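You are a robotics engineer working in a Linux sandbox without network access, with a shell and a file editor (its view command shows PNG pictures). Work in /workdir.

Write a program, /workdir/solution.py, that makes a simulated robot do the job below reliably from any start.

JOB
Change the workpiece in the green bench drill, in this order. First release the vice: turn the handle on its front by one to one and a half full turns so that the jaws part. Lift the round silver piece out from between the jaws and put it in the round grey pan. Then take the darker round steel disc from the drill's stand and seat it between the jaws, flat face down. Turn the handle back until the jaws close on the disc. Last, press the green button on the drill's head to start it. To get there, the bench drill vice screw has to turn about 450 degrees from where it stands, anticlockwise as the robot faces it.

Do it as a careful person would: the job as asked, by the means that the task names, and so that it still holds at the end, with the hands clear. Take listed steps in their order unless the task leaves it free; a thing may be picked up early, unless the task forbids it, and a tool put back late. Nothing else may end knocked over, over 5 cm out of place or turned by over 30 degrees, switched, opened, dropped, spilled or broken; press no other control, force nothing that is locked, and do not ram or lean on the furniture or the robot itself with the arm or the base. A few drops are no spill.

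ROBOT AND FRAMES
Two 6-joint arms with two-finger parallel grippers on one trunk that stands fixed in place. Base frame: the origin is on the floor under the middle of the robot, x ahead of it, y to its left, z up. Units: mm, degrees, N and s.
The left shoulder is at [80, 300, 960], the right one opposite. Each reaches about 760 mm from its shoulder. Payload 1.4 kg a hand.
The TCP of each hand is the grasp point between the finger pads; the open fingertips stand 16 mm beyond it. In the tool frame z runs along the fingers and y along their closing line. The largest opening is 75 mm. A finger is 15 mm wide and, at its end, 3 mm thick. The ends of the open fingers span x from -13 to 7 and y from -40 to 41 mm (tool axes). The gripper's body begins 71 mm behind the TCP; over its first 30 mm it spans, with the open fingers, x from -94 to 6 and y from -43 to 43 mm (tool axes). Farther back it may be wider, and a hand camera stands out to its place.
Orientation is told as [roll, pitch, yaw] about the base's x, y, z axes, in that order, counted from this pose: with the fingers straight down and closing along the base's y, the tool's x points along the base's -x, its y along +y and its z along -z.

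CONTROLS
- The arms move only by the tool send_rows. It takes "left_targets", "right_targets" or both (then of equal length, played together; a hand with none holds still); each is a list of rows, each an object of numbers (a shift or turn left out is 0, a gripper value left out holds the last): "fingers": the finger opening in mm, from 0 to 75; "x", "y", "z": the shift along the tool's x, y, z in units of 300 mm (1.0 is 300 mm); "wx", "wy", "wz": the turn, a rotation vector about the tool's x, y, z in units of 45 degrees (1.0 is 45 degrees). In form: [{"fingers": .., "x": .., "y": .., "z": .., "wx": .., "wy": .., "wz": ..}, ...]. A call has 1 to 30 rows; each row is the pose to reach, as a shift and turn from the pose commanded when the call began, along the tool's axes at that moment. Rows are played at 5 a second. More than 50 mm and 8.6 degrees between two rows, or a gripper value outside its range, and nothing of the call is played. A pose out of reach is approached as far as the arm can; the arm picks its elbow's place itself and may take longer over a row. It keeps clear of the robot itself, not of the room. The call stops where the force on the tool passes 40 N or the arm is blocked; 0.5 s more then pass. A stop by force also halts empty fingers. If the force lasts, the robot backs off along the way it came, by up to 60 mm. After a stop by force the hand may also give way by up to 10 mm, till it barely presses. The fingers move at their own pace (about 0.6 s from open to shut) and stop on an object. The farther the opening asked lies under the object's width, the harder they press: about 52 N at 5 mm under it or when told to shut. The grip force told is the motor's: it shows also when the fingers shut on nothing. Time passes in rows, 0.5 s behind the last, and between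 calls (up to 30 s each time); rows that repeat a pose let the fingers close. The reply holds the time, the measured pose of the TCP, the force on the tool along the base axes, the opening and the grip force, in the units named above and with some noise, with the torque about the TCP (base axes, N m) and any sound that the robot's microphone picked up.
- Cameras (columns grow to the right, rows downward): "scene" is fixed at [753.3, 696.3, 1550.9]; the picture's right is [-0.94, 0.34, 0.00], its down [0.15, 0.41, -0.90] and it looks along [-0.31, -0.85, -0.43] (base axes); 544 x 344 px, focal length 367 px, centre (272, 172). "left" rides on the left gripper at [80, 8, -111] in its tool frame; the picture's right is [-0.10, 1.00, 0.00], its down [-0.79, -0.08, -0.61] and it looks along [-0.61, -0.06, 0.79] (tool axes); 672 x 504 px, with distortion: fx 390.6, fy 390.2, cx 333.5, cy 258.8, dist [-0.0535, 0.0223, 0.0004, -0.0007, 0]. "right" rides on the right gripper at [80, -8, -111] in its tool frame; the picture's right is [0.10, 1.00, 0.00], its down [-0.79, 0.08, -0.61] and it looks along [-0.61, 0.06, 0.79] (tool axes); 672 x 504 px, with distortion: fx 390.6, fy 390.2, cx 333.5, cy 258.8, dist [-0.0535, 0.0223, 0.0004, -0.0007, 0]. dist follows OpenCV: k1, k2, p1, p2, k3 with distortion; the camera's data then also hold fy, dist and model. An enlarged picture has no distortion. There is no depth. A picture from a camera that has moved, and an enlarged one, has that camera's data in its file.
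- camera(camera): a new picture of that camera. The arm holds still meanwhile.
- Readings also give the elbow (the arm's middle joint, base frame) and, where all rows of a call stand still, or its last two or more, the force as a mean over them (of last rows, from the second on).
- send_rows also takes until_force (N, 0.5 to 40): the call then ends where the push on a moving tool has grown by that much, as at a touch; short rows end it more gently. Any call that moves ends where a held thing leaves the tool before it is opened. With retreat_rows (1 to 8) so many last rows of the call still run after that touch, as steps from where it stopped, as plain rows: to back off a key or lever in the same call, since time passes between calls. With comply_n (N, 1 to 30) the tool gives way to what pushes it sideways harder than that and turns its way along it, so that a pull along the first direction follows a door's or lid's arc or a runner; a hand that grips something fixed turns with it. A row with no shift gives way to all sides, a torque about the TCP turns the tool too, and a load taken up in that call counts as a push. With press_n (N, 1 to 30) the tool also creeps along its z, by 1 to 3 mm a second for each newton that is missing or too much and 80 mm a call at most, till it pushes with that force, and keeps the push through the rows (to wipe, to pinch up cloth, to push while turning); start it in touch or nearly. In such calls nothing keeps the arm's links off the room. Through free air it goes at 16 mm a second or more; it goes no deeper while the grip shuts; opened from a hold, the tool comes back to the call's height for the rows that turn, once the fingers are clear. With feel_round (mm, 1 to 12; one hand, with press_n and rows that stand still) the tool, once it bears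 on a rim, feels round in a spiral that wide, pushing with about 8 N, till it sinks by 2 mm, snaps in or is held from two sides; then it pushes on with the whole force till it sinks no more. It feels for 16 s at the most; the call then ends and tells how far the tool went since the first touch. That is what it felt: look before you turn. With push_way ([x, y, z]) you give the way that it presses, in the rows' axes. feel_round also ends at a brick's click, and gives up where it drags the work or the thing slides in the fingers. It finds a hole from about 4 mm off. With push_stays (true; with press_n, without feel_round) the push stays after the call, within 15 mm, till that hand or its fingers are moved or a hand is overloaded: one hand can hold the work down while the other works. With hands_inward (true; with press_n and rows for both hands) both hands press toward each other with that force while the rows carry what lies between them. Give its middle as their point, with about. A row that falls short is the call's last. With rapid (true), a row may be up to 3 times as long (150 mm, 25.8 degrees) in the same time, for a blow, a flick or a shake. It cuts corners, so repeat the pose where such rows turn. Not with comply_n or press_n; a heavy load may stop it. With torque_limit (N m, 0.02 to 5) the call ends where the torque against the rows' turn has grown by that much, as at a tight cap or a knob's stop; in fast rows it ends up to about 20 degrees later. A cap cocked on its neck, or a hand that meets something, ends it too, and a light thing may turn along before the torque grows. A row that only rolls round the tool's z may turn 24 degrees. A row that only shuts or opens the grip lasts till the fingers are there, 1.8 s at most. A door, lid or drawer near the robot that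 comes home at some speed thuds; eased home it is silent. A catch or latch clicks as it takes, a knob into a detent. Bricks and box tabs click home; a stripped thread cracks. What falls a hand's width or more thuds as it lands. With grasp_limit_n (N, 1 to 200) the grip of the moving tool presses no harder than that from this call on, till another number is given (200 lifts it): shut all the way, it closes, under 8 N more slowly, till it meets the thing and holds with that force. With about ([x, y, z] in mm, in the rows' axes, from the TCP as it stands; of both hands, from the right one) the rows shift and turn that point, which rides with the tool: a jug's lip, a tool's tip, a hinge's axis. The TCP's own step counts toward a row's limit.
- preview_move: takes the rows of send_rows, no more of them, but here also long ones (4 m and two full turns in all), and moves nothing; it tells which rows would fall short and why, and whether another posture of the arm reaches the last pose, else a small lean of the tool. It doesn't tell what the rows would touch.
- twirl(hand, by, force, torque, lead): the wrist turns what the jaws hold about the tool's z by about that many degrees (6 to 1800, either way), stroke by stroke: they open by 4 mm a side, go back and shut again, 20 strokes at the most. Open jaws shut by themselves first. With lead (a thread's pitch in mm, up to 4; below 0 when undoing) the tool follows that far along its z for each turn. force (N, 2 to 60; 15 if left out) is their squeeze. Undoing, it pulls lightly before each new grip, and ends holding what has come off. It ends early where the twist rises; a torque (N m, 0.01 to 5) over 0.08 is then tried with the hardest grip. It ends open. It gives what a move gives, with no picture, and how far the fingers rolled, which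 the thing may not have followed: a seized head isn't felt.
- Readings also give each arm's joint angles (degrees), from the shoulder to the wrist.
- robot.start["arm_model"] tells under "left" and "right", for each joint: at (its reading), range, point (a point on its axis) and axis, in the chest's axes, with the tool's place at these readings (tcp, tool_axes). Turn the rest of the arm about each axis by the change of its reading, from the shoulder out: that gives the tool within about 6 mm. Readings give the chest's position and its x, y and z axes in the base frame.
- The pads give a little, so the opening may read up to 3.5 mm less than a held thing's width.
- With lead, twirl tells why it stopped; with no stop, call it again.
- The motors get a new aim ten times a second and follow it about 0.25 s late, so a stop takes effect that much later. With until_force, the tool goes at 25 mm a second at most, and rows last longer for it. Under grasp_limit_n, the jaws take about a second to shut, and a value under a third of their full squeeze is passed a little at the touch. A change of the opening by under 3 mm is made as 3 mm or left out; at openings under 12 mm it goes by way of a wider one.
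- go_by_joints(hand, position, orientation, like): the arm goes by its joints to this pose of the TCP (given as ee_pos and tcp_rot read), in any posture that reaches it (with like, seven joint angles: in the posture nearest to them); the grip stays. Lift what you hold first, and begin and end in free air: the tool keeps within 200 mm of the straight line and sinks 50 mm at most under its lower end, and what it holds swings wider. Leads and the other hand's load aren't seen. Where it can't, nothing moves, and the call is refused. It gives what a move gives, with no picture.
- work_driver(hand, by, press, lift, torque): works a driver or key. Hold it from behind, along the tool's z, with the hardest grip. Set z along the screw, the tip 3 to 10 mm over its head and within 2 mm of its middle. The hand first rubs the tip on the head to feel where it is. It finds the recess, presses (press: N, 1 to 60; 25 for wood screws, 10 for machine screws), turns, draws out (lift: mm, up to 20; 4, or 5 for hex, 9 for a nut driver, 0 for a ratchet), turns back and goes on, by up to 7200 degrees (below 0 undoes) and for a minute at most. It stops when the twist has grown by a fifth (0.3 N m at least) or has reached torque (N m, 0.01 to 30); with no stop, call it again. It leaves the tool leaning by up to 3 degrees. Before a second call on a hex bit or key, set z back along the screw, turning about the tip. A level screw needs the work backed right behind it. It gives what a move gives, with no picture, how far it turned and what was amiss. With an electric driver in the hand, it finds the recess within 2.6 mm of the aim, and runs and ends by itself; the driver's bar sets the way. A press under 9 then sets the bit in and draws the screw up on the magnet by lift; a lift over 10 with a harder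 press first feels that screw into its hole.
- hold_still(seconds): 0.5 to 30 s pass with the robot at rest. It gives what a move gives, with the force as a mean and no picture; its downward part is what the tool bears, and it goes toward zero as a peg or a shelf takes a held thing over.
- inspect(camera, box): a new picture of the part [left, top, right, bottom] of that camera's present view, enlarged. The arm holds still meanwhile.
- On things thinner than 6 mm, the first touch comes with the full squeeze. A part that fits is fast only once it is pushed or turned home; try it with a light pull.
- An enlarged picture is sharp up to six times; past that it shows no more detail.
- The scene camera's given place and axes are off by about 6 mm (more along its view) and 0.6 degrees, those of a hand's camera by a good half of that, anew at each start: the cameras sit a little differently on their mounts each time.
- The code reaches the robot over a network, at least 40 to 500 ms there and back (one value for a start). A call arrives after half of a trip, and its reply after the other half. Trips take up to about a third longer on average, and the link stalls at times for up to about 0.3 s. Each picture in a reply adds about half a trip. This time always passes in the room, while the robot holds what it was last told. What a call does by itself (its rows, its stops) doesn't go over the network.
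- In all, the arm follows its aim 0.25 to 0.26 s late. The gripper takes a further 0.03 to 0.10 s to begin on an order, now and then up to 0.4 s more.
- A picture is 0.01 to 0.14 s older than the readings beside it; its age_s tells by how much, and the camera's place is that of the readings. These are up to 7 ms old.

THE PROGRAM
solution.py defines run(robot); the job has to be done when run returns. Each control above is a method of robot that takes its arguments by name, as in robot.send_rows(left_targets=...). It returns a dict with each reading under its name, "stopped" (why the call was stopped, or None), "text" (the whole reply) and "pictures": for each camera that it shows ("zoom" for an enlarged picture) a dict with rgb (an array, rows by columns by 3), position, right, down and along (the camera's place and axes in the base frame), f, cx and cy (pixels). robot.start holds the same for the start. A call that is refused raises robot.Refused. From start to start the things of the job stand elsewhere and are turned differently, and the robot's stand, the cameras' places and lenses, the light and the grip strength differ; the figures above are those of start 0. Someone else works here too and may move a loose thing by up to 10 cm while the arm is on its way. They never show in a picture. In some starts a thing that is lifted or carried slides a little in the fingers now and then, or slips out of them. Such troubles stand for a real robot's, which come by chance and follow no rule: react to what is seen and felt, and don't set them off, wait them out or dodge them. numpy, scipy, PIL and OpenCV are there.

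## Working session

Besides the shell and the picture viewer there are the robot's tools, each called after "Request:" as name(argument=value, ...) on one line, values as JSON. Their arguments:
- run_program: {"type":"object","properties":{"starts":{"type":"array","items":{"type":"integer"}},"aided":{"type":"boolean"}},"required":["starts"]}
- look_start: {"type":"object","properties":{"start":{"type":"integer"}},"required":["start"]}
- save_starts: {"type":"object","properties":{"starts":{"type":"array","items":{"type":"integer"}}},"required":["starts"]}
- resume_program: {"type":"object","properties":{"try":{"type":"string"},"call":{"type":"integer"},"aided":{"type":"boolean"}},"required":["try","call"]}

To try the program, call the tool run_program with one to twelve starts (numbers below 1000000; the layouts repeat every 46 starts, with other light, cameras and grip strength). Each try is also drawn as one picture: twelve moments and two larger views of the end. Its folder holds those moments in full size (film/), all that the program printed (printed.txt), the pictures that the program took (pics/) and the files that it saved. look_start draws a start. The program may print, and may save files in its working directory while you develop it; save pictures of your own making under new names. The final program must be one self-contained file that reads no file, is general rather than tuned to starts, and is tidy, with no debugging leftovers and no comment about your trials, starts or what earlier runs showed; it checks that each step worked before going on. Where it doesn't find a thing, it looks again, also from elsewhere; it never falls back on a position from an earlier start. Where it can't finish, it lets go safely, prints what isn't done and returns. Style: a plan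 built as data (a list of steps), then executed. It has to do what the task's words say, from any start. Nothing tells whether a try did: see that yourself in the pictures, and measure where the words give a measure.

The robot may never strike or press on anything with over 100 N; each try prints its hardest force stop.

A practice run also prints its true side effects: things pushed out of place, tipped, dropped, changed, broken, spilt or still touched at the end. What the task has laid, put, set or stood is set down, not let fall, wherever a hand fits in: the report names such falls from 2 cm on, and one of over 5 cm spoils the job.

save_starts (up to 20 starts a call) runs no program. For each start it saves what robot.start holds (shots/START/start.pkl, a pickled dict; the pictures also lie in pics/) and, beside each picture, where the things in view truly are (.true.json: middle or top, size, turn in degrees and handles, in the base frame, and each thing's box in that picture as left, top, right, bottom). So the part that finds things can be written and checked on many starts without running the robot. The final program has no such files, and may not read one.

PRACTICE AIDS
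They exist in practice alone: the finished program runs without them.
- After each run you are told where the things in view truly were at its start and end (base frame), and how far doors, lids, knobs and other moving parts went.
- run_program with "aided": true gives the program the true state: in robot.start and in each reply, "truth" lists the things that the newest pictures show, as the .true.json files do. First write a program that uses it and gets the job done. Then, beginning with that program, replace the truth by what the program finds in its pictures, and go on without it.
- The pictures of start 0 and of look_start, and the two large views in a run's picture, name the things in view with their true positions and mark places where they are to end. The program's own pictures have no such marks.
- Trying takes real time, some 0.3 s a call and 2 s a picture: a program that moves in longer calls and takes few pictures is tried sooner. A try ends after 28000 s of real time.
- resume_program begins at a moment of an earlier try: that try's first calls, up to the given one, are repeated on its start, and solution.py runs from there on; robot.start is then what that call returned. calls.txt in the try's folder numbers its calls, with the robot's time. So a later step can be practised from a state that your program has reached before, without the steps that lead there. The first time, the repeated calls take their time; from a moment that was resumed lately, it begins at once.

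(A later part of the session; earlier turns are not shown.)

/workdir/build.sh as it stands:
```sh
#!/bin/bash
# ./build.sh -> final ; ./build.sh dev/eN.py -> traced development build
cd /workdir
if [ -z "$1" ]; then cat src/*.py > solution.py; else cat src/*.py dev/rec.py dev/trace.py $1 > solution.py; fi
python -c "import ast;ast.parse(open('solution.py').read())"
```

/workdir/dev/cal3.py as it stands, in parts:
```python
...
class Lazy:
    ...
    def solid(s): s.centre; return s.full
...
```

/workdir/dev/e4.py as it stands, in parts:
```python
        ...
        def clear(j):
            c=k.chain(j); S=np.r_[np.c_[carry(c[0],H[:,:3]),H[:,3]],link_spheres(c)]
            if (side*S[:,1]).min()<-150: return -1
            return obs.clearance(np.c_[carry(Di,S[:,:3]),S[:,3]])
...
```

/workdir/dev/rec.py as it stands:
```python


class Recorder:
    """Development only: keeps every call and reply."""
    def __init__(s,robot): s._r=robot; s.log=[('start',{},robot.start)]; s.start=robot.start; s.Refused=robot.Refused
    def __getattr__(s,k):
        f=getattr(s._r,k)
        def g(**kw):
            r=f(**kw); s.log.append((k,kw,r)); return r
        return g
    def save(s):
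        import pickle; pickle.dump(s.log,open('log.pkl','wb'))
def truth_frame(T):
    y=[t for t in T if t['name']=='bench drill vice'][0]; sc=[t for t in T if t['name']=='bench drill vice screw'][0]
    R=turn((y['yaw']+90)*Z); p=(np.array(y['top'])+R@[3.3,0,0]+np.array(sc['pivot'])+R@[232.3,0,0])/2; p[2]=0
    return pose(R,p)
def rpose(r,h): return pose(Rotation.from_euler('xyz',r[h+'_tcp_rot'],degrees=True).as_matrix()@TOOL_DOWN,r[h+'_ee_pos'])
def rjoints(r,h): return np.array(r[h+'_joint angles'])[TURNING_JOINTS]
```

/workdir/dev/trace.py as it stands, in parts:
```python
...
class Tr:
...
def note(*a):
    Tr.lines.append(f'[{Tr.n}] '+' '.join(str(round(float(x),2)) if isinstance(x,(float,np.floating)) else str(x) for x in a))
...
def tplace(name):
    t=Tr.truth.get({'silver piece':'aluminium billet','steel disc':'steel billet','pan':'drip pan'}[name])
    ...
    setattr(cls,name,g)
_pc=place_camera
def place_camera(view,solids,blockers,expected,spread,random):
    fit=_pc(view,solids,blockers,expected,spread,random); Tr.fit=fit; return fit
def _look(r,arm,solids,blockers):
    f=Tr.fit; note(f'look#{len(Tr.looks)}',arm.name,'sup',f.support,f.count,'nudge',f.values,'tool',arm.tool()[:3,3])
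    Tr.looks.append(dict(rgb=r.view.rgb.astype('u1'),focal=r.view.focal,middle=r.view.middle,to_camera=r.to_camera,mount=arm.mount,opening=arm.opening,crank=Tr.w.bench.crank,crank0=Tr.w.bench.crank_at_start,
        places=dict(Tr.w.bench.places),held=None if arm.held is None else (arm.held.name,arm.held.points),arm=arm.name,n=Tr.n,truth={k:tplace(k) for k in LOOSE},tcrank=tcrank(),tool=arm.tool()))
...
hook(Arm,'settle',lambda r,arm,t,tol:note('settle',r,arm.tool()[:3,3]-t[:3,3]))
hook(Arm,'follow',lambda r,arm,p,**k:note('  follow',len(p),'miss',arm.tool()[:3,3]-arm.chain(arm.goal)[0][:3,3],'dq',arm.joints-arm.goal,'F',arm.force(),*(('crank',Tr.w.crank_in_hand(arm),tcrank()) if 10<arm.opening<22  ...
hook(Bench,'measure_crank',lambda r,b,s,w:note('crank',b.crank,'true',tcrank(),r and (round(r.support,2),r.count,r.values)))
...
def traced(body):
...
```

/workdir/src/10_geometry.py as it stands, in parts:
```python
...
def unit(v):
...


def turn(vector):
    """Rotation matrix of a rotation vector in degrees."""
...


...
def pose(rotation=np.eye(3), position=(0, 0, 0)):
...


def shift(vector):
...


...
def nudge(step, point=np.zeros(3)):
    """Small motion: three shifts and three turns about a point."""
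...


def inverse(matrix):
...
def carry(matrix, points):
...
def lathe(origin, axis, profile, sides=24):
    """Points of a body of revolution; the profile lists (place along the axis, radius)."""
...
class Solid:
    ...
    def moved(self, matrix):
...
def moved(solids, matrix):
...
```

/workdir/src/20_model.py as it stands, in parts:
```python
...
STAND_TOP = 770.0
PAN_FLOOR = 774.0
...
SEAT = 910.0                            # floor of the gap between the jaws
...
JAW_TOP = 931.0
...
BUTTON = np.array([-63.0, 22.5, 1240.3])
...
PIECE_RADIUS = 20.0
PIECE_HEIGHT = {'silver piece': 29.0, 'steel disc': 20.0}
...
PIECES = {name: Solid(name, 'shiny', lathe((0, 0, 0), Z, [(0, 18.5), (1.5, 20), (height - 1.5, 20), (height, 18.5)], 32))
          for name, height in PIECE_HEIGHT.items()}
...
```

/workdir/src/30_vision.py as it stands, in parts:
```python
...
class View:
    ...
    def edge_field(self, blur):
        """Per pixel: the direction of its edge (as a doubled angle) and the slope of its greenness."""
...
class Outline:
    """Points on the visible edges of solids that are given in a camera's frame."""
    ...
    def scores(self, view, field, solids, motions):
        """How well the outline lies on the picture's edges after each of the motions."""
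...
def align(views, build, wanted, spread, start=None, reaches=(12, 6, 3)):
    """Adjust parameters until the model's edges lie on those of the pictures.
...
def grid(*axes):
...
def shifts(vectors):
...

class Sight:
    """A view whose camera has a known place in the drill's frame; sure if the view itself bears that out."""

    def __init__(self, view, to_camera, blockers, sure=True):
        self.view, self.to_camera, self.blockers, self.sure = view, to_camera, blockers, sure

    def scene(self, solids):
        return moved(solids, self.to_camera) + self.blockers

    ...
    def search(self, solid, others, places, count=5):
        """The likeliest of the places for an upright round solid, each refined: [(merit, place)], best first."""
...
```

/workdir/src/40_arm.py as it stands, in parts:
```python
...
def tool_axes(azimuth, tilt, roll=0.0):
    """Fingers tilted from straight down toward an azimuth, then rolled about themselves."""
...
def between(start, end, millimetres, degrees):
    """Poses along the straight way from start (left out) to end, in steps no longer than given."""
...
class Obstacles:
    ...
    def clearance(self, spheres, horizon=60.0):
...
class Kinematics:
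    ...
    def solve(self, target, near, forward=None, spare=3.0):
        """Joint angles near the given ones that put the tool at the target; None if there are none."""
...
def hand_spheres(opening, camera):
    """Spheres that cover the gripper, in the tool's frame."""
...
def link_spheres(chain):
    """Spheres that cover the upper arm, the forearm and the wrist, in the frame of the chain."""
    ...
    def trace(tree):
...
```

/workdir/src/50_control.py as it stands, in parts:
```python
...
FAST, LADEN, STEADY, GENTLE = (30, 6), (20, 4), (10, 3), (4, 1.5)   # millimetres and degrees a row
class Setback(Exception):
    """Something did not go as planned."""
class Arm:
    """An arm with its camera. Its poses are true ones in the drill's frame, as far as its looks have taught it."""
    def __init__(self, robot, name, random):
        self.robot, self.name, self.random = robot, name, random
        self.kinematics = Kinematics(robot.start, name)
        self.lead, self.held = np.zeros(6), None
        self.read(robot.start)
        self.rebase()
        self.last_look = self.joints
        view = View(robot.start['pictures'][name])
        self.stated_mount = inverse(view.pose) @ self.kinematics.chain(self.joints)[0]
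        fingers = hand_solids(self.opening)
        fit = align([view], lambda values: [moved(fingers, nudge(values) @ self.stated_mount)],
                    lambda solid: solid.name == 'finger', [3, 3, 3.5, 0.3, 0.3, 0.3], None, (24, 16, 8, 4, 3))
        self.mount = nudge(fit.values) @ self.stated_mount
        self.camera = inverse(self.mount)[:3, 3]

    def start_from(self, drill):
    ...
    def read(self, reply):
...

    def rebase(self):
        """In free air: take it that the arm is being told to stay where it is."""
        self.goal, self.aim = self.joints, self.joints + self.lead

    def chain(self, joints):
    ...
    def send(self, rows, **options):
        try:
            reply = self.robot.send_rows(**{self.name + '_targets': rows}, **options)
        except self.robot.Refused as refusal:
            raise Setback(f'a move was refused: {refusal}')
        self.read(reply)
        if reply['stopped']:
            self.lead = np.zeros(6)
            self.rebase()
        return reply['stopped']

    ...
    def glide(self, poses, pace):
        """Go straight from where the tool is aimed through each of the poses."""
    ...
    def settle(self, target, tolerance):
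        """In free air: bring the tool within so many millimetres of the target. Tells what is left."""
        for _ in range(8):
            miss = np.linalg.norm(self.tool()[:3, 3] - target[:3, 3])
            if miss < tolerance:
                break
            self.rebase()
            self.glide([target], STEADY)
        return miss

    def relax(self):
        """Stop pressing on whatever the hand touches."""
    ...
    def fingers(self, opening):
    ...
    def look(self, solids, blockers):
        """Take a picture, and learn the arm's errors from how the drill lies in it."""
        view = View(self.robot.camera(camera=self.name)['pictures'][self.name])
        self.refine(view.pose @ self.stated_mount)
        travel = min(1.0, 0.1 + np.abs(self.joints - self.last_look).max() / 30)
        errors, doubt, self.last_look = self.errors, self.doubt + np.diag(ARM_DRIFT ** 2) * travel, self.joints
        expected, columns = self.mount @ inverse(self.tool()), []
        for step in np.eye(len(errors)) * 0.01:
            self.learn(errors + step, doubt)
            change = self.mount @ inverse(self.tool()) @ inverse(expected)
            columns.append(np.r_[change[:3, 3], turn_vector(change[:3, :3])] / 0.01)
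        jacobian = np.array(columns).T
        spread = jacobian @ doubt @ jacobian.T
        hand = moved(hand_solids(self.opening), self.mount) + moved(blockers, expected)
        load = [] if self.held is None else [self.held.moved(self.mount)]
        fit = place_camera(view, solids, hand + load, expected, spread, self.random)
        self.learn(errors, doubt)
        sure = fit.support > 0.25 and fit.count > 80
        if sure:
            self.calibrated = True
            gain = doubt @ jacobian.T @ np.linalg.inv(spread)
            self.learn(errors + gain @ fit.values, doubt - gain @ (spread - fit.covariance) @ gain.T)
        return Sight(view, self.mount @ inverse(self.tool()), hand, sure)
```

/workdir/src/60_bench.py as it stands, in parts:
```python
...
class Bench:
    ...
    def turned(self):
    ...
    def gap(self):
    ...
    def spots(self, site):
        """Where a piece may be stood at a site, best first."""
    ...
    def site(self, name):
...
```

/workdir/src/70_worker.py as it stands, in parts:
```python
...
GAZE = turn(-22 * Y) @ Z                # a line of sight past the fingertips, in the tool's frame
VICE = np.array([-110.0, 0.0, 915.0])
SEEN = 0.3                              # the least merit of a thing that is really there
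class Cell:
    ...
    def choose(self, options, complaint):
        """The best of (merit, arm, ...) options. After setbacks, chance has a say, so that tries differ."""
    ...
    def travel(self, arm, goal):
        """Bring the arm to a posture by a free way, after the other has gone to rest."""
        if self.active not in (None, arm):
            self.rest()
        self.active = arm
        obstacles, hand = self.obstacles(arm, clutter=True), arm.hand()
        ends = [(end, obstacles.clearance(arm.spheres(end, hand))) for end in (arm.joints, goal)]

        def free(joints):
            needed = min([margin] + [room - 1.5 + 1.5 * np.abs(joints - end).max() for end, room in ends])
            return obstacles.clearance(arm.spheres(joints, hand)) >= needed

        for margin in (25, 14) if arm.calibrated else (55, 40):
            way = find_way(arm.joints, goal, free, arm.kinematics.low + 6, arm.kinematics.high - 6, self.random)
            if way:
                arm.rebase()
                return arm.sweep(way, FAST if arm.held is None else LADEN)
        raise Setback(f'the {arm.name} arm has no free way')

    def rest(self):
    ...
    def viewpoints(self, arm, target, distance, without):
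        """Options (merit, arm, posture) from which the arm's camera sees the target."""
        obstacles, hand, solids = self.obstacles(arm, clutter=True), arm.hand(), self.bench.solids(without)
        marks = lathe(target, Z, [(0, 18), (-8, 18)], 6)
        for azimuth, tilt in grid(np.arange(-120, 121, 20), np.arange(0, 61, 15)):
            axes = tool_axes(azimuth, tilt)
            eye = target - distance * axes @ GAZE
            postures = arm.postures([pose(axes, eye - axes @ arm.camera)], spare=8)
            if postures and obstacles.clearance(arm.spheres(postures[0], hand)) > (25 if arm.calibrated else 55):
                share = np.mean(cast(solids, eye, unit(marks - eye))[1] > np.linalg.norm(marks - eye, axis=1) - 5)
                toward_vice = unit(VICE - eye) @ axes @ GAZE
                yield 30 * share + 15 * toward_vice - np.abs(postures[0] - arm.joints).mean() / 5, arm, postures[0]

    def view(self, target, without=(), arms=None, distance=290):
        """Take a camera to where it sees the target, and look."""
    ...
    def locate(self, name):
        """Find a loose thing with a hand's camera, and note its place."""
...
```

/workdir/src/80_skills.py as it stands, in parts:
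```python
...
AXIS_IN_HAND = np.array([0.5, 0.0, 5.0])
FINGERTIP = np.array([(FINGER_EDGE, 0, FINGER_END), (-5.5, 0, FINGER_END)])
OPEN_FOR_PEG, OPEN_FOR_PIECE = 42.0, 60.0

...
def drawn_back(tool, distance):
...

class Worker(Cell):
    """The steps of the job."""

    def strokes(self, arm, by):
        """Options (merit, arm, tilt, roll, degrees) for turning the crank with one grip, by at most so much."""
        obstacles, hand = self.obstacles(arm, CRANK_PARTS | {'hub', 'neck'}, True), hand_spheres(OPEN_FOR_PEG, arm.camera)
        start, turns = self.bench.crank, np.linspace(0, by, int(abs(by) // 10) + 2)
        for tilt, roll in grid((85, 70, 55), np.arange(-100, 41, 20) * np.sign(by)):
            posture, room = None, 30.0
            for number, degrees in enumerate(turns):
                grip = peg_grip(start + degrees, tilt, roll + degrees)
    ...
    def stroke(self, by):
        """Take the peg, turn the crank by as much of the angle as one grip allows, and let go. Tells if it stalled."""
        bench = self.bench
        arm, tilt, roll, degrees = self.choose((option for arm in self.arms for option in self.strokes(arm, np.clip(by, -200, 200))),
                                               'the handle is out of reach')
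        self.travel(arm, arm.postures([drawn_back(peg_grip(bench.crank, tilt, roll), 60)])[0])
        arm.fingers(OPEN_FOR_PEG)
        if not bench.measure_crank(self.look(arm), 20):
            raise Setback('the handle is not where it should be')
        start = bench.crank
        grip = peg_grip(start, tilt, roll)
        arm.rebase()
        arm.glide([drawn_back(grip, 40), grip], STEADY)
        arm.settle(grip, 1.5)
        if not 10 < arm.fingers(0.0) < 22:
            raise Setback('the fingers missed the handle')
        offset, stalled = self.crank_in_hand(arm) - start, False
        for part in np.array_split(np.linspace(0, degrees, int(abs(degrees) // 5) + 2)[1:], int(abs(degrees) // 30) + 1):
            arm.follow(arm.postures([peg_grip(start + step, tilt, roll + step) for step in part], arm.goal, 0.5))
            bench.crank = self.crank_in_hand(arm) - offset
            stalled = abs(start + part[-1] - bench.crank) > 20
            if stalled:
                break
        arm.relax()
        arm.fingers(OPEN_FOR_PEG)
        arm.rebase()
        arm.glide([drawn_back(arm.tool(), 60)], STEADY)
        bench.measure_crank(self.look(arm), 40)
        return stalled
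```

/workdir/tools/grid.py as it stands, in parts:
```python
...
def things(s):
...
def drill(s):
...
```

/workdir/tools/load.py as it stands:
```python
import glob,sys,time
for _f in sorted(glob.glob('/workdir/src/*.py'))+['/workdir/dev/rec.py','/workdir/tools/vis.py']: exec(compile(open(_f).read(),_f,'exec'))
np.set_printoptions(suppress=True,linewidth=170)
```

View /workdir/v/a.png

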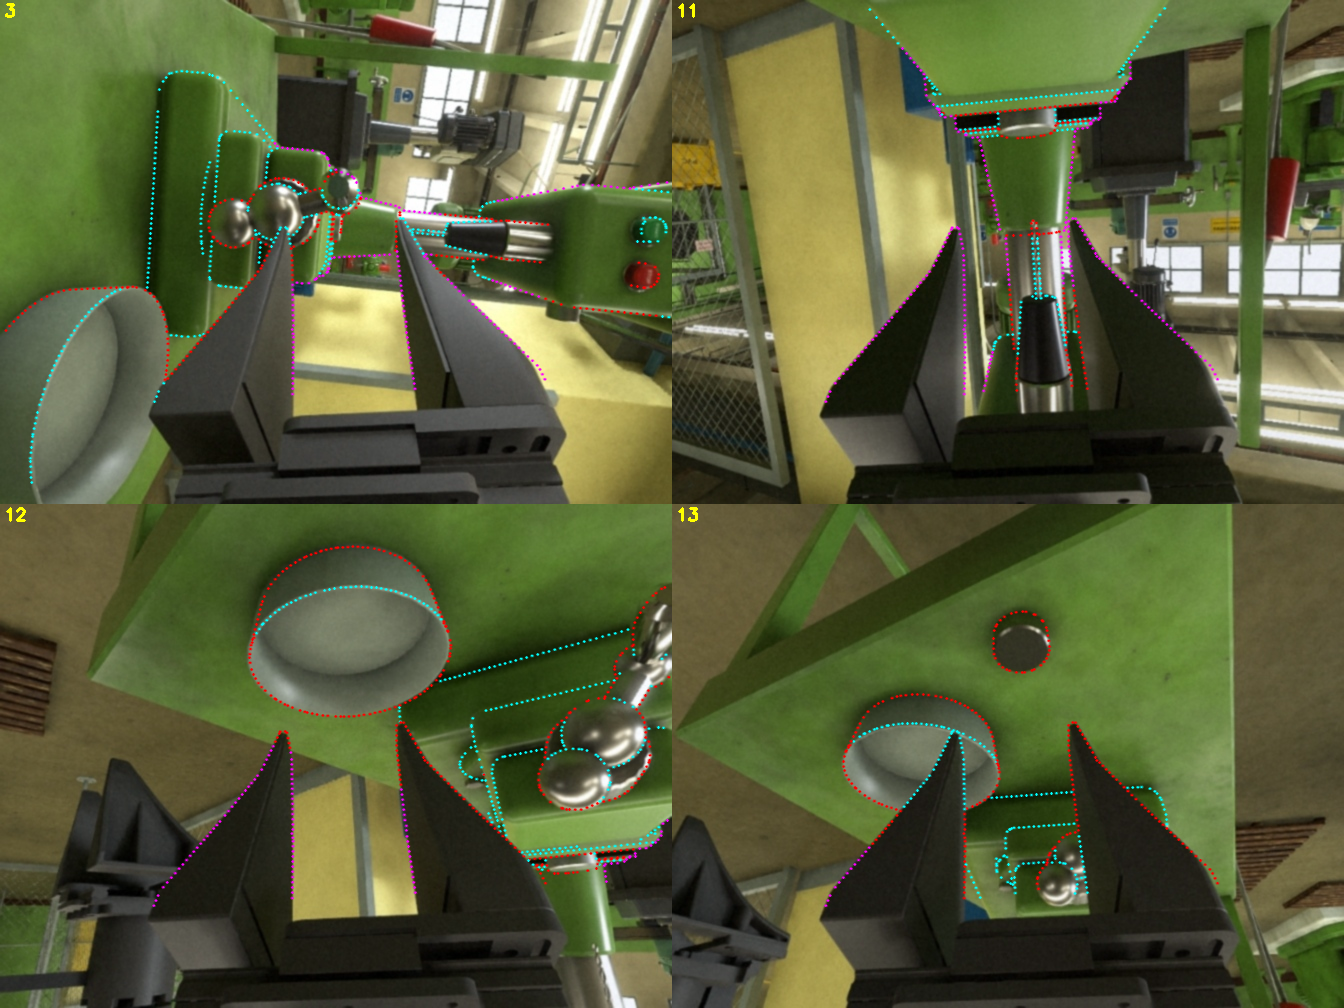

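```bash
cd /workdir; python - <<'EOF'
p='/workdir/src/30_vision.py'; s=open(p).read()
a=s.index('def place_camera('); b=s.index('class Sight:')
s=s[:a]+'''def lock_on(view, solids, blockers, wanted, spread, random, frame=np.eye(4)):
    """Fit the small motion, told in a frame, that brings solids from where they are expected to where they are seen."""
    def build(values):
        return [moved(solids, frame @ nudge(values) @ inverse(frame)) + blockers]

    scene = solids + blockers
    outline = Outline(view, scene, wanted, 8)
    starts = [np.zeros(6)]
    if len(outline.owner) > 10:
        guesses = random.multivariate_normal(np.zeros(6), 1.5 * spread, 10000)
        motions = shifts(guesses[:, :3])
        motions[:, :3, :3] = Rotation.from_rotvec(guesses[:, 3:], degrees=True).as_matrix()
        starts.append(guesses[outline.scores(view, view.edge_field(3), scene, frame @ motions @ inverse(frame)).argmax()])
    fits = [align([view], build, wanted, spread, start, (12, 7, 4, 3)) for start in starts]
    return max(fits, key=lambda fit: fit.support - 0.001 * fit.values @ np.linalg.solve(spread, fit.values))


'''+s[b:]
open(p,'w').write(s)

p='/workdir/src/50_control.py'; s=open(p).read()
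s=s.replace("fit = place_camera(view, solids, hand + load, expected, spread, self.random)","fit = lock_on(view, moved(solids, expected), hand + load, is_matched, spread, self.random)")
s=s.replace('''    def rebase(self):
        """In free air: take it that the arm is being told to stay where it is."""
        self.goal, self.aim = self.joints, self.joints + self.lead
''','''    def rebase(self, share=1.0):
        """In free air: go on from where the arm is, and take a share of its miss as a lasting one."""
        self.goal, self.aim = self.joints, self.aim + share * (self.joints - self.goal)
''')
s=s.replace('''        self.read(robot.start)
        self.rebase()
        self.last_look = self.joints
''','''        self.read(robot.start)
        self.goal = self.aim = self.last_look = self.joints
''')
s=s.replace('''            self.lead = np.zeros(6)
            self.rebase()
''','''            self.goal, self.aim, self.lead = self.joints, self.joints, np.zeros(6)
''')
s=s.replace('''        for _ in range(8):
            miss = np.linalg.norm(self.tool()[:3, 3] - target[:3, 3])
            if miss < tolerance:
                break
            self.rebase()
            self.glide([target], STEADY)
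        return miss
''','''        for _ in range(8):
            if np.linalg.norm(self.tool()[:3, 3] - target[:3, 3]) < tolerance:
                break
            self.rebase()
            self.glide([target], STEADY)
        return np.linalg.norm(self.tool()[:3, 3] - target[:3, 3])
''')
open(p,'w').write(s)

p='/workdir/src/70_worker.py'; s=open(p).read()
s=s.replace("                arm.rebase()\n","                arm.rebase(0.3)\n")
s=s.replace('''                toward_vice = unit(VICE - eye) @ axes @ GAZE
                yield 30 * share + 15 * toward_vice - np.abs(postures[0] - arm.joints).mean() / 5, arm, postures[0]
''','''                merit = 30 * share + 15 * unit(VICE - eye) @ axes @ GAZE + 20 * min(0.7, -(axes @ GAZE)[2])
                yield merit - np.abs(postures[0] - arm.joints).mean() / 5, arm, postures[0]
''')
open(p,'w').write(s)

p='/workdir/src/80_skills.py'; s=open(p).read()
s=s.replace('''        arm.rebase()
        arm.glide([drawn_back(grip, 40), grip], STEADY)
        arm.settle(grip, 1.5)
''','''        arm.settle(drawn_back(grip, 50), 4.0)
        self.way_out = [drawn_back(grip, 60)]
        arm.glide([grip], STEADY)
        arm.settle(grip, 2.0)
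''')
s=s.replace('''        arm.relax()
        arm.fingers(OPEN_FOR_PEG)
        arm.rebase()
        arm.glide([drawn_back(arm.tool(), 60)], STEADY)
''','''        arm.relax()
        arm.fingers(OPEN_FOR_PEG)
        self.way_out = [drawn_back(arm.tool(), 60)]
        self.back_out()
''')
s=s.replace('''class Worker(Cell):
    """The steps of the job."""
''','''def piece_grip(name, tilt, depth):
    """The tool's pose in the frame of a standing piece, with the fingertips so deep below its top."""
    axes = tool_axes(0, tilt)
    position = -axes @ AXIS_IN_HAND
    position[2] = PIECE_HEIGHT[name] - depth - (FINGERTIP @ axes[2]).min()
    return pose(axes, position)


def with_tips_at(tool, height):
    return shift((height - carry(tool, FINGERTIP)[:, 2].min()) * Z) @ tool


def way_in(grip, place, azimuth, back, up):
    """Tool poses that lead to a grip on a piece at a place: waiting, over the rim around it, and there."""
    there = pose(turn(azimuth * Z), place) @ grip
    over = shift((RIMS.get(place[2], place[2]) - place[2] + 10) * Z) @ there
    if place[2] == SEAT:
        there = with_tips_at(there, JAW_TOP + 4)
    return shift(turn(azimuth * Z) @ (-back, 0, up)) @ over, over, there


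class Worker(Cell):
    """The steps of the job."""

    def __init__(self, robot):
        super().__init__(robot)
        self.way_out, self.grip = [], None

    def back_out(self):
        way, self.way_out = self.way_out, []
        if way:
            self.active.glide(way, STEADY)
''')
s=s.replace("OPEN_FOR_PEG, OPEN_FOR_PIECE = 42.0, 60.0","""OPEN_FOR_PEG, OPEN_FOR_PIECE = 42.0, 58.0
RIMS = {SEAT: JAW_TOP, PAN_FLOOR: STAND_TOP + 40}
ON_THE_JAWS = 925.5                     # fingertips aimed this low rest lightly on the jaws""")
s+='''
    def open_vice(self, least, most):
        """Turn the handle anticlockwise until it is between so many degrees from where it stood."""
        while self.bench.turned() < least:
            if self.stroke((least + most) / 2 - self.bench.turned()):
                raise Setback('the handle does not turn')

    def close_vice(self):
        """Turn the handle clockwise until the jaws stop it, which has to be at the width of the disc."""
        while self.bench.gap() > 2 * PIECE_RADIUS - 2.5:
            if self.stroke(-200):
                break
        if abs(self.bench.gap() - 2 * PIECE_RADIUS) > 2:
            raise Setback('the jaws did not stop at the disc')

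    def approaches(self, arm, name, grip, place):
        """Options (merit, arm, place, (azimuth, back, up)) for reaching a piece at a place with a grip."""
        near, far = self.obstacles(arm, {name}), self.obstacles(arm, clutter=True)
        hand = hand_spheres(OPEN_FOR_PIECE, arm.camera)
        fine = np.r_[(hand[:, 3] < 5), np.zeros(len(link_spheres(arm.chain(arm.joints))), bool)]
        piece = np.c_[carry(inverse(grip), lathe((0, 0, 0), Z, [(6, 18), (PIECE_HEIGHT[name], 18)], 12)), np.full(24, 2)]

        def room(joints):
            spheres = arm.spheres(joints, hand)
            return min(near.clearance(spheres[~fine]) - 3, 3 * near.clearance(spheres[fine]) + 3)

        for azimuth in np.arange(-165, 181, 15):
            _, over, there = way_in(grip, place, azimuth, 0, 0)
            postures = arm.postures([there, over], spare=4)
            inner = min(map(room, postures)) if postures else 0
            for back, up in ((45, 5), (0, 60), (60, 60), (100, 50)) if inner > 0 else ():
                outer = arm.postures(between(over, way_in(grip, place, azimuth, back, up)[0], 25, 10), postures[1], 4)
                if outer:
                    passage = min(min(room(joints), 3 * near.clearance(arm.spheres(joints, piece)[:24])) for joints in outer)
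                    waiting = far.clearance(arm.spheres(outer[-1], np.r_[hand, piece]))
                    spare = np.minimum(postures[0] - arm.kinematics.low, arm.kinematics.high - postures[0]).min()
                    if min(passage, waiting) > 0:
                        yield min(inner, passage, 20) + min(waiting, 20) / 4 + min(spare, 20) / 4, arm, place, (azimuth, back, up)

    def transfers(self, name, site):
        """Options (merit, arm, grip, route, site) for taking a piece so that it can be put down at a site."""
        level = 'jaws' in (site, self.bench.site(name))
        for arm, tilt in itertools.product(self.arms, (80, 75, 70, 85) if level else (30, 15, 0, 42, 52, -20)):
            grip = piece_grip(name, tilt, 9 if level else 15.5)
            take = max(self.approaches(arm, name, grip, self.bench.places[name]), default=None, key=lambda option: option[0])
            put = take and max(self.placings(arm, name, grip, site), default=None, key=lambda option: option[0])
            if put:
                yield min(take[0], put[0]) + (take[0] + put[0]) / 10 - abs(tilt - 80) * 0.7 * level, arm, grip, take[3], site

    def placings(self, arm, name, grip, site):
        for rank, spot in enumerate(self.bench.spots(site)):
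            for merit, *rest in self.approaches(arm, name, grip, spot):
                yield merit - 3 * min(rank, 2), *rest

    def pick(self, arm, name, grip, route):
        """Take a piece and lift it clear."""
        bench = self.bench
        self.travel(arm, arm.postures(way_in(grip, bench.places[name], *route)[::-1])[-1])
        arm.fingers(OPEN_FOR_PIECE)
        sight = self.look(arm)
        if bench.site(name) != 'jaws':
            found = bench.search(sight, name, bench.places[name], 12)
            if not found or found[0][0] < SEEN:
                raise Setback(f'the {name} is no longer where it was')
            bench.places[name] = found[0][1]
        place = bench.places[name]
        waiting, over, there = way_in(grip, place, *route)
        arm.settle(waiting, 3.5)
        self.way_out = [over, waiting]
        arm.glide([over, there], STEADY)
        arm.settle(there, 1.5)
        if bench.site(name) == 'jaws':
            arm.glide([with_tips_at(there, ON_THE_JAWS)], GENTLE)
        if abs(arm.fingers(0.0) - 39) > 4:
            raise Setback(f'the fingers missed the {name}')
        self.grip = grip
        arm.held = PIECES[name].moved(inverse(grip))
        del bench.places[name]
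        arm.glide(self.way_out[:1], GENTLE)
        self.way_out = [waiting]
        self.back_out()

    def examine(self, arm):
        """Look, and see how the piece sits in the fingers."""
        sight, name = self.look(arm), arm.held.name
        centre = shift(arm.held.centre)
        fit = lock_on(sight.view, [arm.held.moved(arm.mount)], sight.blockers, lambda solid: solid.name == name,
                      np.diag(np.square([3, 0.7, 3, 0.7, 4, 0.7])), self.random, arm.mount @ centre)
        if fit.support > 0.25:
            self.grip = self.grip @ centre @ inverse(nudge(fit.values)) @ inverse(centre)
            arm.held = PIECES[name].moved(inverse(self.grip))
        return sight

    def put(self, arm, site):
        """Stand the piece in the hand at a site, and let go."""
        bench, name = self.bench, arm.held.name
        self.examine(arm)
        _, spot, route = self.choose(self.placings(arm, name, self.grip, site), f'the {name} cannot be put down at the {site}')
        self.travel(arm, arm.postures(way_in(self.grip, spot, *route)[::-1])[-1])
        sight = self.examine(arm)
        if site == 'pan':
            found = bench.search(sight, 'pan', bench.places['pan'], 12)
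            if not found or found[0][0] < SEEN:
                raise Setback('the pan is no longer where it was')
        waiting, over, _ = way_in(self.grip, spot, *route)
        there = pose(turn(route[0] * Z), spot) @ self.grip
        ready = shift(-5 * Z) @ over if site == 'jaws' else shift(6 * Z) @ there
        arm.settle(waiting, 3.5)
        self.way_out = [over, waiting]
        arm.glide([over, ready], STEADY)
        arm.settle(ready, 1.0 if site == 'jaws' else 2.0)
        arm.glide([with_tips_at(there, ON_THE_JAWS) if site == 'jaws' else shift(-2 * Z) @ there], GENTLE)
        arm.fingers(OPEN_FOR_PIECE)
        arm.held, bench.places[name] = None, spot
        self.back_out()

    def bring(self, name, site):
        """Bring a piece to a site. The jaws are reached with a level hand and the stand with a steep one,
        so on the way the piece is stood on the vice's back and taken anew."""
        for _ in range(3):
            self.locate(name)
            if self.bench.site(name) == site:
                return
            direct = self.bench.site(name) == 'deck' or 'jaws' not in (site, self.bench.site(name))
            if direct and site == 'pan':
                self.locate('pan')
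            arm, grip, route, stage = self.choose(self.transfers(name, site if direct else 'deck'), f'the {name} is out of reach')
            self.pick(arm, name, grip, route)
            self.put(arm, stage)
        raise Setback(f'the {name} does not stay where it is put')

    def presses(self, arm):
        """Options (merit, arm, tool) with the shut fingertips on the start button."""
        obstacles, hand = self.obstacles(arm), hand_spheres(0.0, arm.camera)
        for azimuth, tilt, roll in grid((0, -15, 15, -30, 30), (90, 100, 110, 120), (0, -45, 45)):
            axes = tool_axes(azimuth, tilt, roll)
            tool = pose(axes, BUTTON - axes @ FINGERTIP.mean(0))
            postures = arm.postures([shift(along * X) @ tool for along in (-60, -15, 15)], spare=2)
            room = postures and obstacles.clearance(arm.spheres(postures[1], hand))
            if postures and room > 8:
                spare = np.minimum(postures[2] - arm.kinematics.low, arm.kinematics.high - postures[2]).min()
                yield min(room, 12) + min(spare, 30) / 2 + 60 * axes[0, 2] - abs(roll) / 20, arm, tool

    def press_start(self):
        """Press the green button."""
        arm, tool = self.choose((option for arm in self.arms for option in self.presses(arm)), 'the start button is out of reach')
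        waiting = shift(-60 * X) @ tool
        self.travel(arm, arm.postures([waiting])[0])
        arm.fingers(0.0)
        self.look(arm)
        arm.settle(waiting, 3.5)
        self.way_out = [waiting]
        arm.glide([shift(-8 * X) @ tool], STEADY)
        arm.settle(shift(-8 * X) @ tool, 1.5)
        for depth in (0, 3, 6, 9, 12):
            arm.glide([shift(depth * X) @ tool], GENTLE)
        self.back_out()
        self.look(arm)
'''
open(p,'w').write(s)

p='/workdir/dev/trace.py'; s=open(p).read()
a=s.index('_pc=place_camera'); b=s.index('def _look(')
s=s[:a]+'''_pc=lock_on
def lock_on(view,solids,blockers,wanted,*a):
    fit=_pc(view,solids,blockers,wanted,*a); Tr.fit=fit
    if wanted is not is_matched: note('in hand',fit.support,fit.count,fit.values)
    return fit
'''+s[b:]
s=s.replace("if 10<arm.opening<22 else ())))","if 10<arm.opening<22 else (arm.opening,tplace(arm.held.name),'believed',carry(arm.tool()@inverse(Tr.w.grip),(0,0,0))) if arm.held else ())))")
open(p,'w').write(s)
EOF
cat > dev/fake.py <<'EOF'
# planning only: a robot that moves perfectly and a Worker that knows the truth
exec(open('/workdir/tools/load.py').read())
np.set_printoptions(precision=0)
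class FakeRobot:
    class Refused(Exception): pass
    def __init__(s,n): s.start=pickle.load(open(f'/workdir/shots/{n}/start.pkl','rb'))
def true_place(s,name,D):
    t=[t for t in things(s) if t['name']==name and 'centre' in t][0]; p=carry(inverse(D),t['centre']); p[2]=t['foot_top_z'][0]; return p
def fake(n):
    r=FakeRobot(n); w=Worker(r); D=drill(n)
    w.arms=[Arm(r,h,w.random) for h in('left','right')]
    for a in w.arms: a.start_from(D); a.calibrated=True
    b=w.bench; b.crank=b.crank_at_start=19.4
    b.places={k:true_place(n,v,D) for k,v in{'silver piece':'aluminium billet','steel disc':'steel billet','pan':'drip pan'}.items()}
    return w
EOF
cat > dev/plan1.py <<'EOF'
exec(open('/workdir/dev/fake.py').read())
def best(o):
    o=list(o)
    if not o: return 'NONE'
    m=max(o,key=lambda x:x[0]); tilt=round(np.degrees(np.arctan2(m[2][0,2],-m[2][2,2])))
    return f'{m[1].name[0]}{m[0]:.0f} t{tilt} {tuple(int(x) for x in m[3])}'
for n in [int(a) for a in sys.argv[1:]]:
    w=fake(n); b=w.bench; t=time.time(); b.crank+=470; out=[]
    out.append(best(w.transfers('silver piece','deck'))); b.places['silver piece']=b.spots('deck')[0]
    out.append(best(w.transfers('silver piece','pan'))); b.places['silver piece']=b.spots('pan')[0]
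    out.append(best(w.transfers('steel disc','deck'))); d=b.places['steel disc']; b.places['steel disc']=b.spots('deck')[0]
    out.append(best(w.transfers('steel disc','jaws')))
    p=[o for a in w.arms for o in w.presses(a)]; p=max(p,key=lambda x:x[0]) if p else None
    print(n,'pan',b.places['pan'][:2],'disc',d[:2],' | '.join(out),'btn',p and (p[1].name[0],round(p[0]),(p[2][:3,2]*100)),round(time.time()-t),flush=True)
EOF
(python dev/plan1.py $(seq 0 22) > v/p1.txt &  python dev/plan1.py $(seq 23 45) > v/p2.txt; wait); cat v/p1.txt v/p2.txt
```

```text
0 pan [-211. -126.] disc [-323.  -28.] r31 t80 (45, 60, 60) | r36 t42 (45, 60, 60) | r35 t42 (45, 0, 60) | r31 t80 (30, 60, 60) btn ('l', 83, array([94.,  0., 34.])) 16
1 pan [-228.  -85.] disc [-356.   89.] l26 t80 (-90, 100, 50) | r36 t52 (-15, 60, 60) | l35 t42 (-15, 0, 60) | l35 t80 (-90, 0, 60) btn ('l', 86, array([98.,  0., 17.])) 15
2 pan [-240. -139.] disc [-317.   51.] r35 t80 (90, 60, 60) | l36 t42 (-30, 60, 60) | l35 t52 (0, 0, 60) | r35 t80 (30, 60, 60) btn ('l', 86, array([98.,  0., 17.])) 16
3 pan [-225.  -88.] disc [-236.  140.] r31 t80 (45, 60, 60) | r34 t52 (30, 0, 60) | l35 t52 (-60, 0, 60) | r31 t80 (45, 0, 60) btn ('l', 83, array([94.,  0., 34.])) 15
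4 pan [-224.  -70.] disc [-247.   89.] r35 t80 (90, 60, 60) | r34 t52 (30, 0, 60) | l35 t52 (-75, 0, 60) | r35 t80 (30, 60, 60) btn ('l', 86, array([98.,  0., 17.])) 14
5 pan [-181. -109.] disc [-237.   18.] r35 t80 (90, 60, 60) | r36 t42 (30, 60, 60) | NONE | r35 t80 (30, 60, 60) btn ('l', 87, array([100.,   0.,  -0.])) 14
6 pan [-207.  -72.] disc [-340.   92.] r31 t80 (45, 60, 60) | r33 t52 (15, 60, 60) | r35 t42 (60, 0, 60) | r31 t80 (30, 60, 60) btn ('l', 83, array([94.,  0., 34.])) 14
7 pan [-262.  -83.] disc [-205.  143.] r31 t80 (45, 60, 60) | r33 t52 (15, 60, 60) | r15 t52 (30, 100, 50) | r31 t80 (30, 0, 60) btn ('r', 80, array([91., 24., 34.])) 11
8 pan [-221.  -93.] disc [-214.   46.] l35 t80 (-90, 60, 60) | r34 t52 (-30, 60, 60) | NONE | l35 t80 (-90, 0, 60) btn ('r', 86, array([98.,  0., 17.])) 12
9 pan [-266. -106.] disc [-204.   75.] l35 t80 (-90, 60, 60) | r36 t42 (0, 60, 60) | l14 t52 (-75, 60, 60) | l35 t80 (-90, 0, 60) btn ('r', 86, array([98.,  0., 17.])) 13
10 pan [-261.  -76.] disc [-332.   35.] l35 t80 (-90, 60, 60) | r36 t42 (0, 60, 60) | r35 t42 (-15, 0, 60) | l35 t80 (-90, 0, 60) btn ('r', 86, array([98.,  0., 17.])) 14
11 pan [-227. -134.] disc [-216.   28.] l35 t80 (-90, 60, 60) | r36 t42 (0, 60, 60) | NONE | l35 t80 (-90, 0, 60) btn ('r', 86, array([98.,  0., 17.])) 12
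12 pan [-270. -108.] disc [-324.   60.] l35 t80 (-90, 60, 60) | r36 t42 (0, 60, 60) | r35 t42 (-15, 0, 60) | l35 t80 (-90, 0, 60) btn ('r', 86, array([98.,  0., 17.])) 14
13 pan [-268.  -93.] disc [-292.   94.] r31 t80 (45, 60, 60) | r36 t52 (30, 60, 60) | l35 t52 (-45, 0, 60) | r31 t80 (30, 60, 60) btn ('l', 86, array([98.,  0., 17.])) 12
14 pan [-256. -130.] disc [-338.    4.] l36 t80 (-90, 60, 60) | l36 t42 (-60, 60, 60) | l35 t42 (0, 0, 60) | l35 t80 (-90, 0, 60) btn ('l', 86, array([98.,  0., 17.])) 14
15 pan [-246. -132.] disc [-286.   92.] r31 t80 (45, 60, 60) | r34 t52 (30, 60, 60) | l35 t52 (-45, 0, 60) | r31 t80 (30, 60, 60) btn ('l', 86, array([98.,  0., 17.])) 12
16 pan [-265. -118.] disc [-335.   64.] r31 t80 (45, 60, 60) | r34 t52 (30, 60, 60) | r35 t52 (15, 0, 60) | r31 t80 (30, 60, 60) btn ('r', 74, array([91., 24., 34.])) 12
17 pan [-266. -115.] disc [-188.   71.] l35 t80 (-90, 60, 60) | r36 t52 (-45, 60, 60) | l19 t52 (-90, 60, 60) | l35 t80 (-90, 0, 60) btn ('r', 82, array([ 95., -25.,  17.])) 12
18 pan [-238.  -84.] disc [-330.   43.] r35 t80 (90, 60, 60) | r34 t52 (30, 0, 60) | r35 t42 (0, 0, 60) | r35 t80 (30, 0, 60) btn ('l', 86, array([98.,  0., 17.])) 15
19 pan [-195.  -63.] disc [-340.   -6.] r19 t85 (45, 60, 60) | NONE | NONE | r19 t85 (75, 0, 60) btn ('l', 75, array([87.,  0., 50.])) 11
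20 pan [-257. -103.] disc [-164.   79.] l35 t80 (-90, 60, 60) | r36 t42 (0, 60, 60) | l19 t52 (-75, 60, 60) | l35 t80 (-90, 0, 60) btn ('r', 86, array([98.,  0., 17.])) 13
21 pan [-262. -139.] disc [-345.   57.] r35 t80 (90, 60, 60) | l36 t52 (-45, 60, 60) | r35 t42 (-15, 0, 60) | r35 t80 (30, 60, 60) btn ('r', 86, array([98.,  0., 17.])) 18
22 pan [-201.  -77.] disc [-318.   98.] r31 t80 (45, 60, 60) | r33 t52 (15, 60, 60) | l35 t52 (-30, 0, 60) | r31 t80 (30, 0, 60) btn ('l', 83, array([94.,  0., 34.])) 14
23 pan [-222. -114.] disc [-248.   56.] l35 t80 (-90, 60, 60) | r36 t42 (0, 60, 60) | l19 t52 (-90, 60, 60) | l35 t80 (-90, 0, 60) btn ('r', 86, array([98.,  0., 17.])) 13
24 pan [-270. -106.] disc [-235.  125.] r35 t80 (90, 60, 60) | l36 t42 (-30, 60, 60) | l35 t42 (0, 0, 60) | r35 t80 (30, 0, 60) btn ('l', 86, array([98.,  0., 17.])) 17
25 pan [-247. -120.] disc [-331.   51.] r31 t80 (45, 60, 60) | r34 t52 (30, 60, 60) | r35 t52 (15, 0, 60) | r31 t80 (30, 60, 60) btn ('r', 74, array([91., 24., 34.])) 11
26 pan [-232. -138.] disc [-355.   73.] r31 t80 (45, 60, 60) | r33 t52 (30, 60, 60) | r35 t52 (45, 0, 60) | r31 t80 (30, 60, 60) btn ('r', 75, array([91., 24., 34.])) 12
27 pan [-266. -110.] disc [-330.   93.] r24 t80 (60, 100, 50) | l36 t52 (-45, 60, 60) | l35 t52 (-45, 0, 60) | r31 t80 (30, 0, 60) btn ('l', 86, array([98.,  0., 17.])) 14
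28 pan [-294.  -92.] disc [-219.   66.] r31 t80 (60, 60, 60) | r36 t42 (15, 60, 60) | NONE | r31 t80 (30, 60, 60) btn ('r', 84, array([95., 25., 17.])) 12
29 pan [-200. -121.] disc [-305.  -21.] l35 t80 (-90, 60, 60) | r36 t42 (0, 60, 60) | r35 t52 (30, 0, 60) | l35 t80 (-90, 0, 60) btn ('r', 86, array([98.,  0., 17.])) 13
30 pan [-276.  -91.] disc [-174.   77.] l35 t80 (-90, 60, 60) | r35 t52 (-60, 60, 60) | r18 t52 (-90, 60, 60) | l35 t80 (-90, 0, 60) btn ('r', 84, array([ 95., -25.,  17.])) 14
31 pan [-247. -122.] disc [-171.   83.] l35 t80 (-90, 60, 60) | r30 t52 (-60, 60, 60) | l19 t42 (-75, 60, 60) | l35 t80 (-90, 0, 60) btn ('r', 84, array([98.,  0., 17.])) 14
32 pan [-262. -103.] disc [-363.   63.] r31 t80 (60, 60, 60) | r36 t42 (15, 60, 60) | r35 t42 (0, 0, 60) | r31 t80 (30, 60, 60) btn ('r', 84, array([95., 25., 17.])) 16
33 pan [-224. -130.] disc [-207.   18.] l35 t80 (-90, 60, 60) | r36 t42 (0, 60, 60) | NONE | l35 t80 (-90, 0, 60) btn ('r', 86, array([98.,  0., 17.])) 12
34 pan [-201.  -59.] disc [-347.  -32.] r31 t80 (45, 60, 60) | r25 t52 (15, 60, 60) | r35 t42 (0, 0, 60) | r31 t80 (30, 0, 60) btn ('l', 83, array([94.,  0., 34.])) 14
35 pan [-252.  -81.] disc [-302.   78.] r31 t80 (45, 60, 60) | r35 t52 (30, 60, 60) | l35 t52 (-30, 0, 60) | r31 t80 (45, 0, 60) btn ('l', 86, array([98.,  0., 17.])) 12
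36 pan [-240. -106.] disc [-312.   82.] r31 t80 (45, 60, 60) | r36 t42 (45, 60, 60) | l35 t52 (-75, 0, 60) | r31 t80 (30, 0, 60) btn ('l', 83, array([94.,  0., 34.])) 14
37 pan [-218. -119.] disc [-273.   99.] r31 t80 (45, 60, 60) | l36 t52 (-45, 60, 60) | l35 t52 (-45, 0, 60) | r31 t80 (45, 0, 60) btn ('l', 86, array([98.,  0., 17.])) 12
38 pan [-238. -103.] disc [-300.   21.] r31 t80 (45, 60, 60) | r36 t42 (30, 60, 60) | r34 t52 (15, 60, 60) | r31 t80 (30, 60, 60) btn ('l', 83, array([94.,  0., 34.])) 13
39 pan [-186.  -73.] disc [-338.   95.] r35 t80 (90, 60, 60) | r29 t52 (45, 0, 60) | NONE | r35 t80 (45, 0, 60) btn ('r', 77, array([85., 49., 17.])) 12
40 pan [-252. -135.] disc [-292.  -11.] r31 t80 (45, 60, 60) | r33 t52 (30, 60, 60) | r26 t52 (30, 0, 60) | r31 t80 (30, 60, 60) btn ('r', 75, array([91., 24., 34.])) 10
41 pan [-265.  -83.] disc [-319.   80.] r31 t80 (45, 60, 60) | r36 t42 (30, 60, 60) | l35 t52 (-75, 0, 60) | r31 t80 (30, 0, 60) btn ('l', 83, array([94.,  0., 34.])) 15
42 pan [-216. -102.] disc [-217.  101.] r35 t80 (90, 60, 60) | r36 t42 (0, 60, 60) | l35 t52 (-75, 0, 60) | r35 t80 (30, 60, 60) btn ('r', 86, array([98.,  0., 17.])) 15
43 pan [-182.  -93.] disc [-303.  -10.] r31 t80 (45, 60, 60) | r36 t52 (30, 0, 60) | r35 t52 (15, 0, 60) | r31 t80 (30, 60, 60) btn ('l', 83, array([94.,  0., 34.])) 14
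44 pan [-236.  -76.] disc [-333.   25.] r31 t80 (45, 60, 60) | r35 t52 (30, 0, 60) | r35 t42 (0, 0, 60) | r31 t80 (30, 60, 60) btn ('l', 83, array([94.,  0., 34.])) 15
45 pan [-235. -131.] disc [-346.   -8.] r31 t80 (45, 60, 60) | r36 t52 (30, 60, 60) | r35 t52 (0, 0, 60) | r31 t80 (30, 60, 60) btn ('r', 75, array([91., 24., 34.])) 13
```

```bash
cd /workdir; cat > src/90_plan.py <<'EOF'


# ---------------------------------------------------------------- the plan

ATTEMPTS = 6
PLAN = [
    ('find the drill and the things around it', Worker.survey, ()),
    ('release the vice', Worker.open_vice, (440, 530)),
    ('put the silver piece in the pan', Worker.bring, ('silver piece', 'pan')),
    ('seat the steel disc between the jaws', Worker.bring, ('steel disc', 'jaws')),
    ('close the jaws on the disc', Worker.close_vice, ()),
    ('start the drill', Worker.press_start, ()),
    ('draw the hands back', Worker.rest, ()),
]


def run(robot):
    worker = Worker(robot)
    for number, (what, step, arguments) in enumerate(PLAN):
        step(worker, *arguments)
        print('done:', what)
EOF
cat > dev/full.py <<'EOF'
_print=print
def print(*a): note('PRINT',*a)
run=traced(run)
EOF
./build.sh dev/full.py
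```

```text
(no output)
```

Request:
run_program(starts=[0], aided=true)

```text
start 0: the program ran to its end; ended at 218 s after 122 calls; force stops 0; side effects: billet is still touched; picture: runs/012_start0/film.png
truly, at the start (base frame, mm): bench drill vice screw middle [522.0, -3.0, 908.0], turned to 450.0 degrees (shut -2700.0, open 4095.0); aluminium billet middle [727.0, -78.0, 924.0], turned -180.0 degrees; drip pan top [488.0, -125.0, 774.0], turned -108.0 degrees; steel billet middle [416.0, 6.0, 780.0], turned -53.0 degrees; bench drill vice top [726.0, -77.0, 910.0], turned -110.0 degrees; bench drill start button middle [683.0, -38.0, 1240.0], slid to -0.0 (shut 0.0, open 4.0); drip pan middle [488.0, -125.0, 790.0], turned -108.0 degrees; bench drill vice jaw middle [636.0, -45.0, 908.0], slid to 5.0 (shut -30.0, open 46.0); bench drill spindle middle [729.0, -79.0, 1093.0], turned to 0.0 degrees (shut 0.0, open 360.0)
truly, at the end (base frame, mm): bench drill vice screw middle [523.0, -2.0, 905.0], turned to -7.5 degrees (shut -2700.0, open 4095.0); aluminium billet middle [488.0, -126.0, 891.0], turned 152.0 degrees; drip pan top [488.0, -125.0, 774.0], turned -108.0 degrees; steel billet middle [416.0, 6.0, 780.0], turned -53.0 degrees; bench drill vice top [726.0, -77.0, 910.0], turned -110.0 degrees; bench drill start button middle [683.0, -38.0, 1240.0], slid to -0.0 (shut 0.0, open 4.0); drip pan middle [488.0, -125.0, 790.0], turned -108.0 degrees; bench drill vice jaw middle [631.0, -43.0, 908.0], slid to -0.1 (shut -30.0, open 46.0); bench drill spindle middle [729.0, -79.0, 1093.0], turned to 0.0 degrees (shut 0.0, open 360.0); bench drill quill middle [729.0, -79.0, 1175.0], slid to -0.0 (shut 0.0, open 85.0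); bench drill stop button middle [667.0, -80.0, 1240.0], slid to -0.0 (shut 0.0, open 4.0); bench drill feed lever middle [693.0, -167.0, 1283.0], turned to -0.0 degrees (shut 0.0, open 140.0)
truly, parts that move: bench drill vice screw turns from -2700 (shut) to 4095 (open) degrees: 450 at the start, -7.5 to 450.6 on the way, -7.5 at the end; bench drill start button slides from 0 (shut) to 4 (open) mm: -0 at the start, -0 to -0 on the way, -0 at the end; bench drill vice jaw slides from -30 (shut) to 46 (open) mm: 5 at the start, -0.1 to 5 on the way, -0.1 at the end; bench drill spindle turns from 0 (shut) to 360 (open) degrees: 0 at the start, 0 to 0 on the way, 0 at the end; bench drill stop button slides from 0 (shut) to 4 (open) mm: -0 at the start, -0 to -0 on the way, -0 at the end; bench drill quill slides from 0 (shut) to 85 (open) mm: -0 at the start, -0 to -0 on the way, -0 at the end; bench drill feed lever turns from 0 (shut) to 140 (open) degrees: -0 at the start, -0 to -0 on the way, -0 at the end
```

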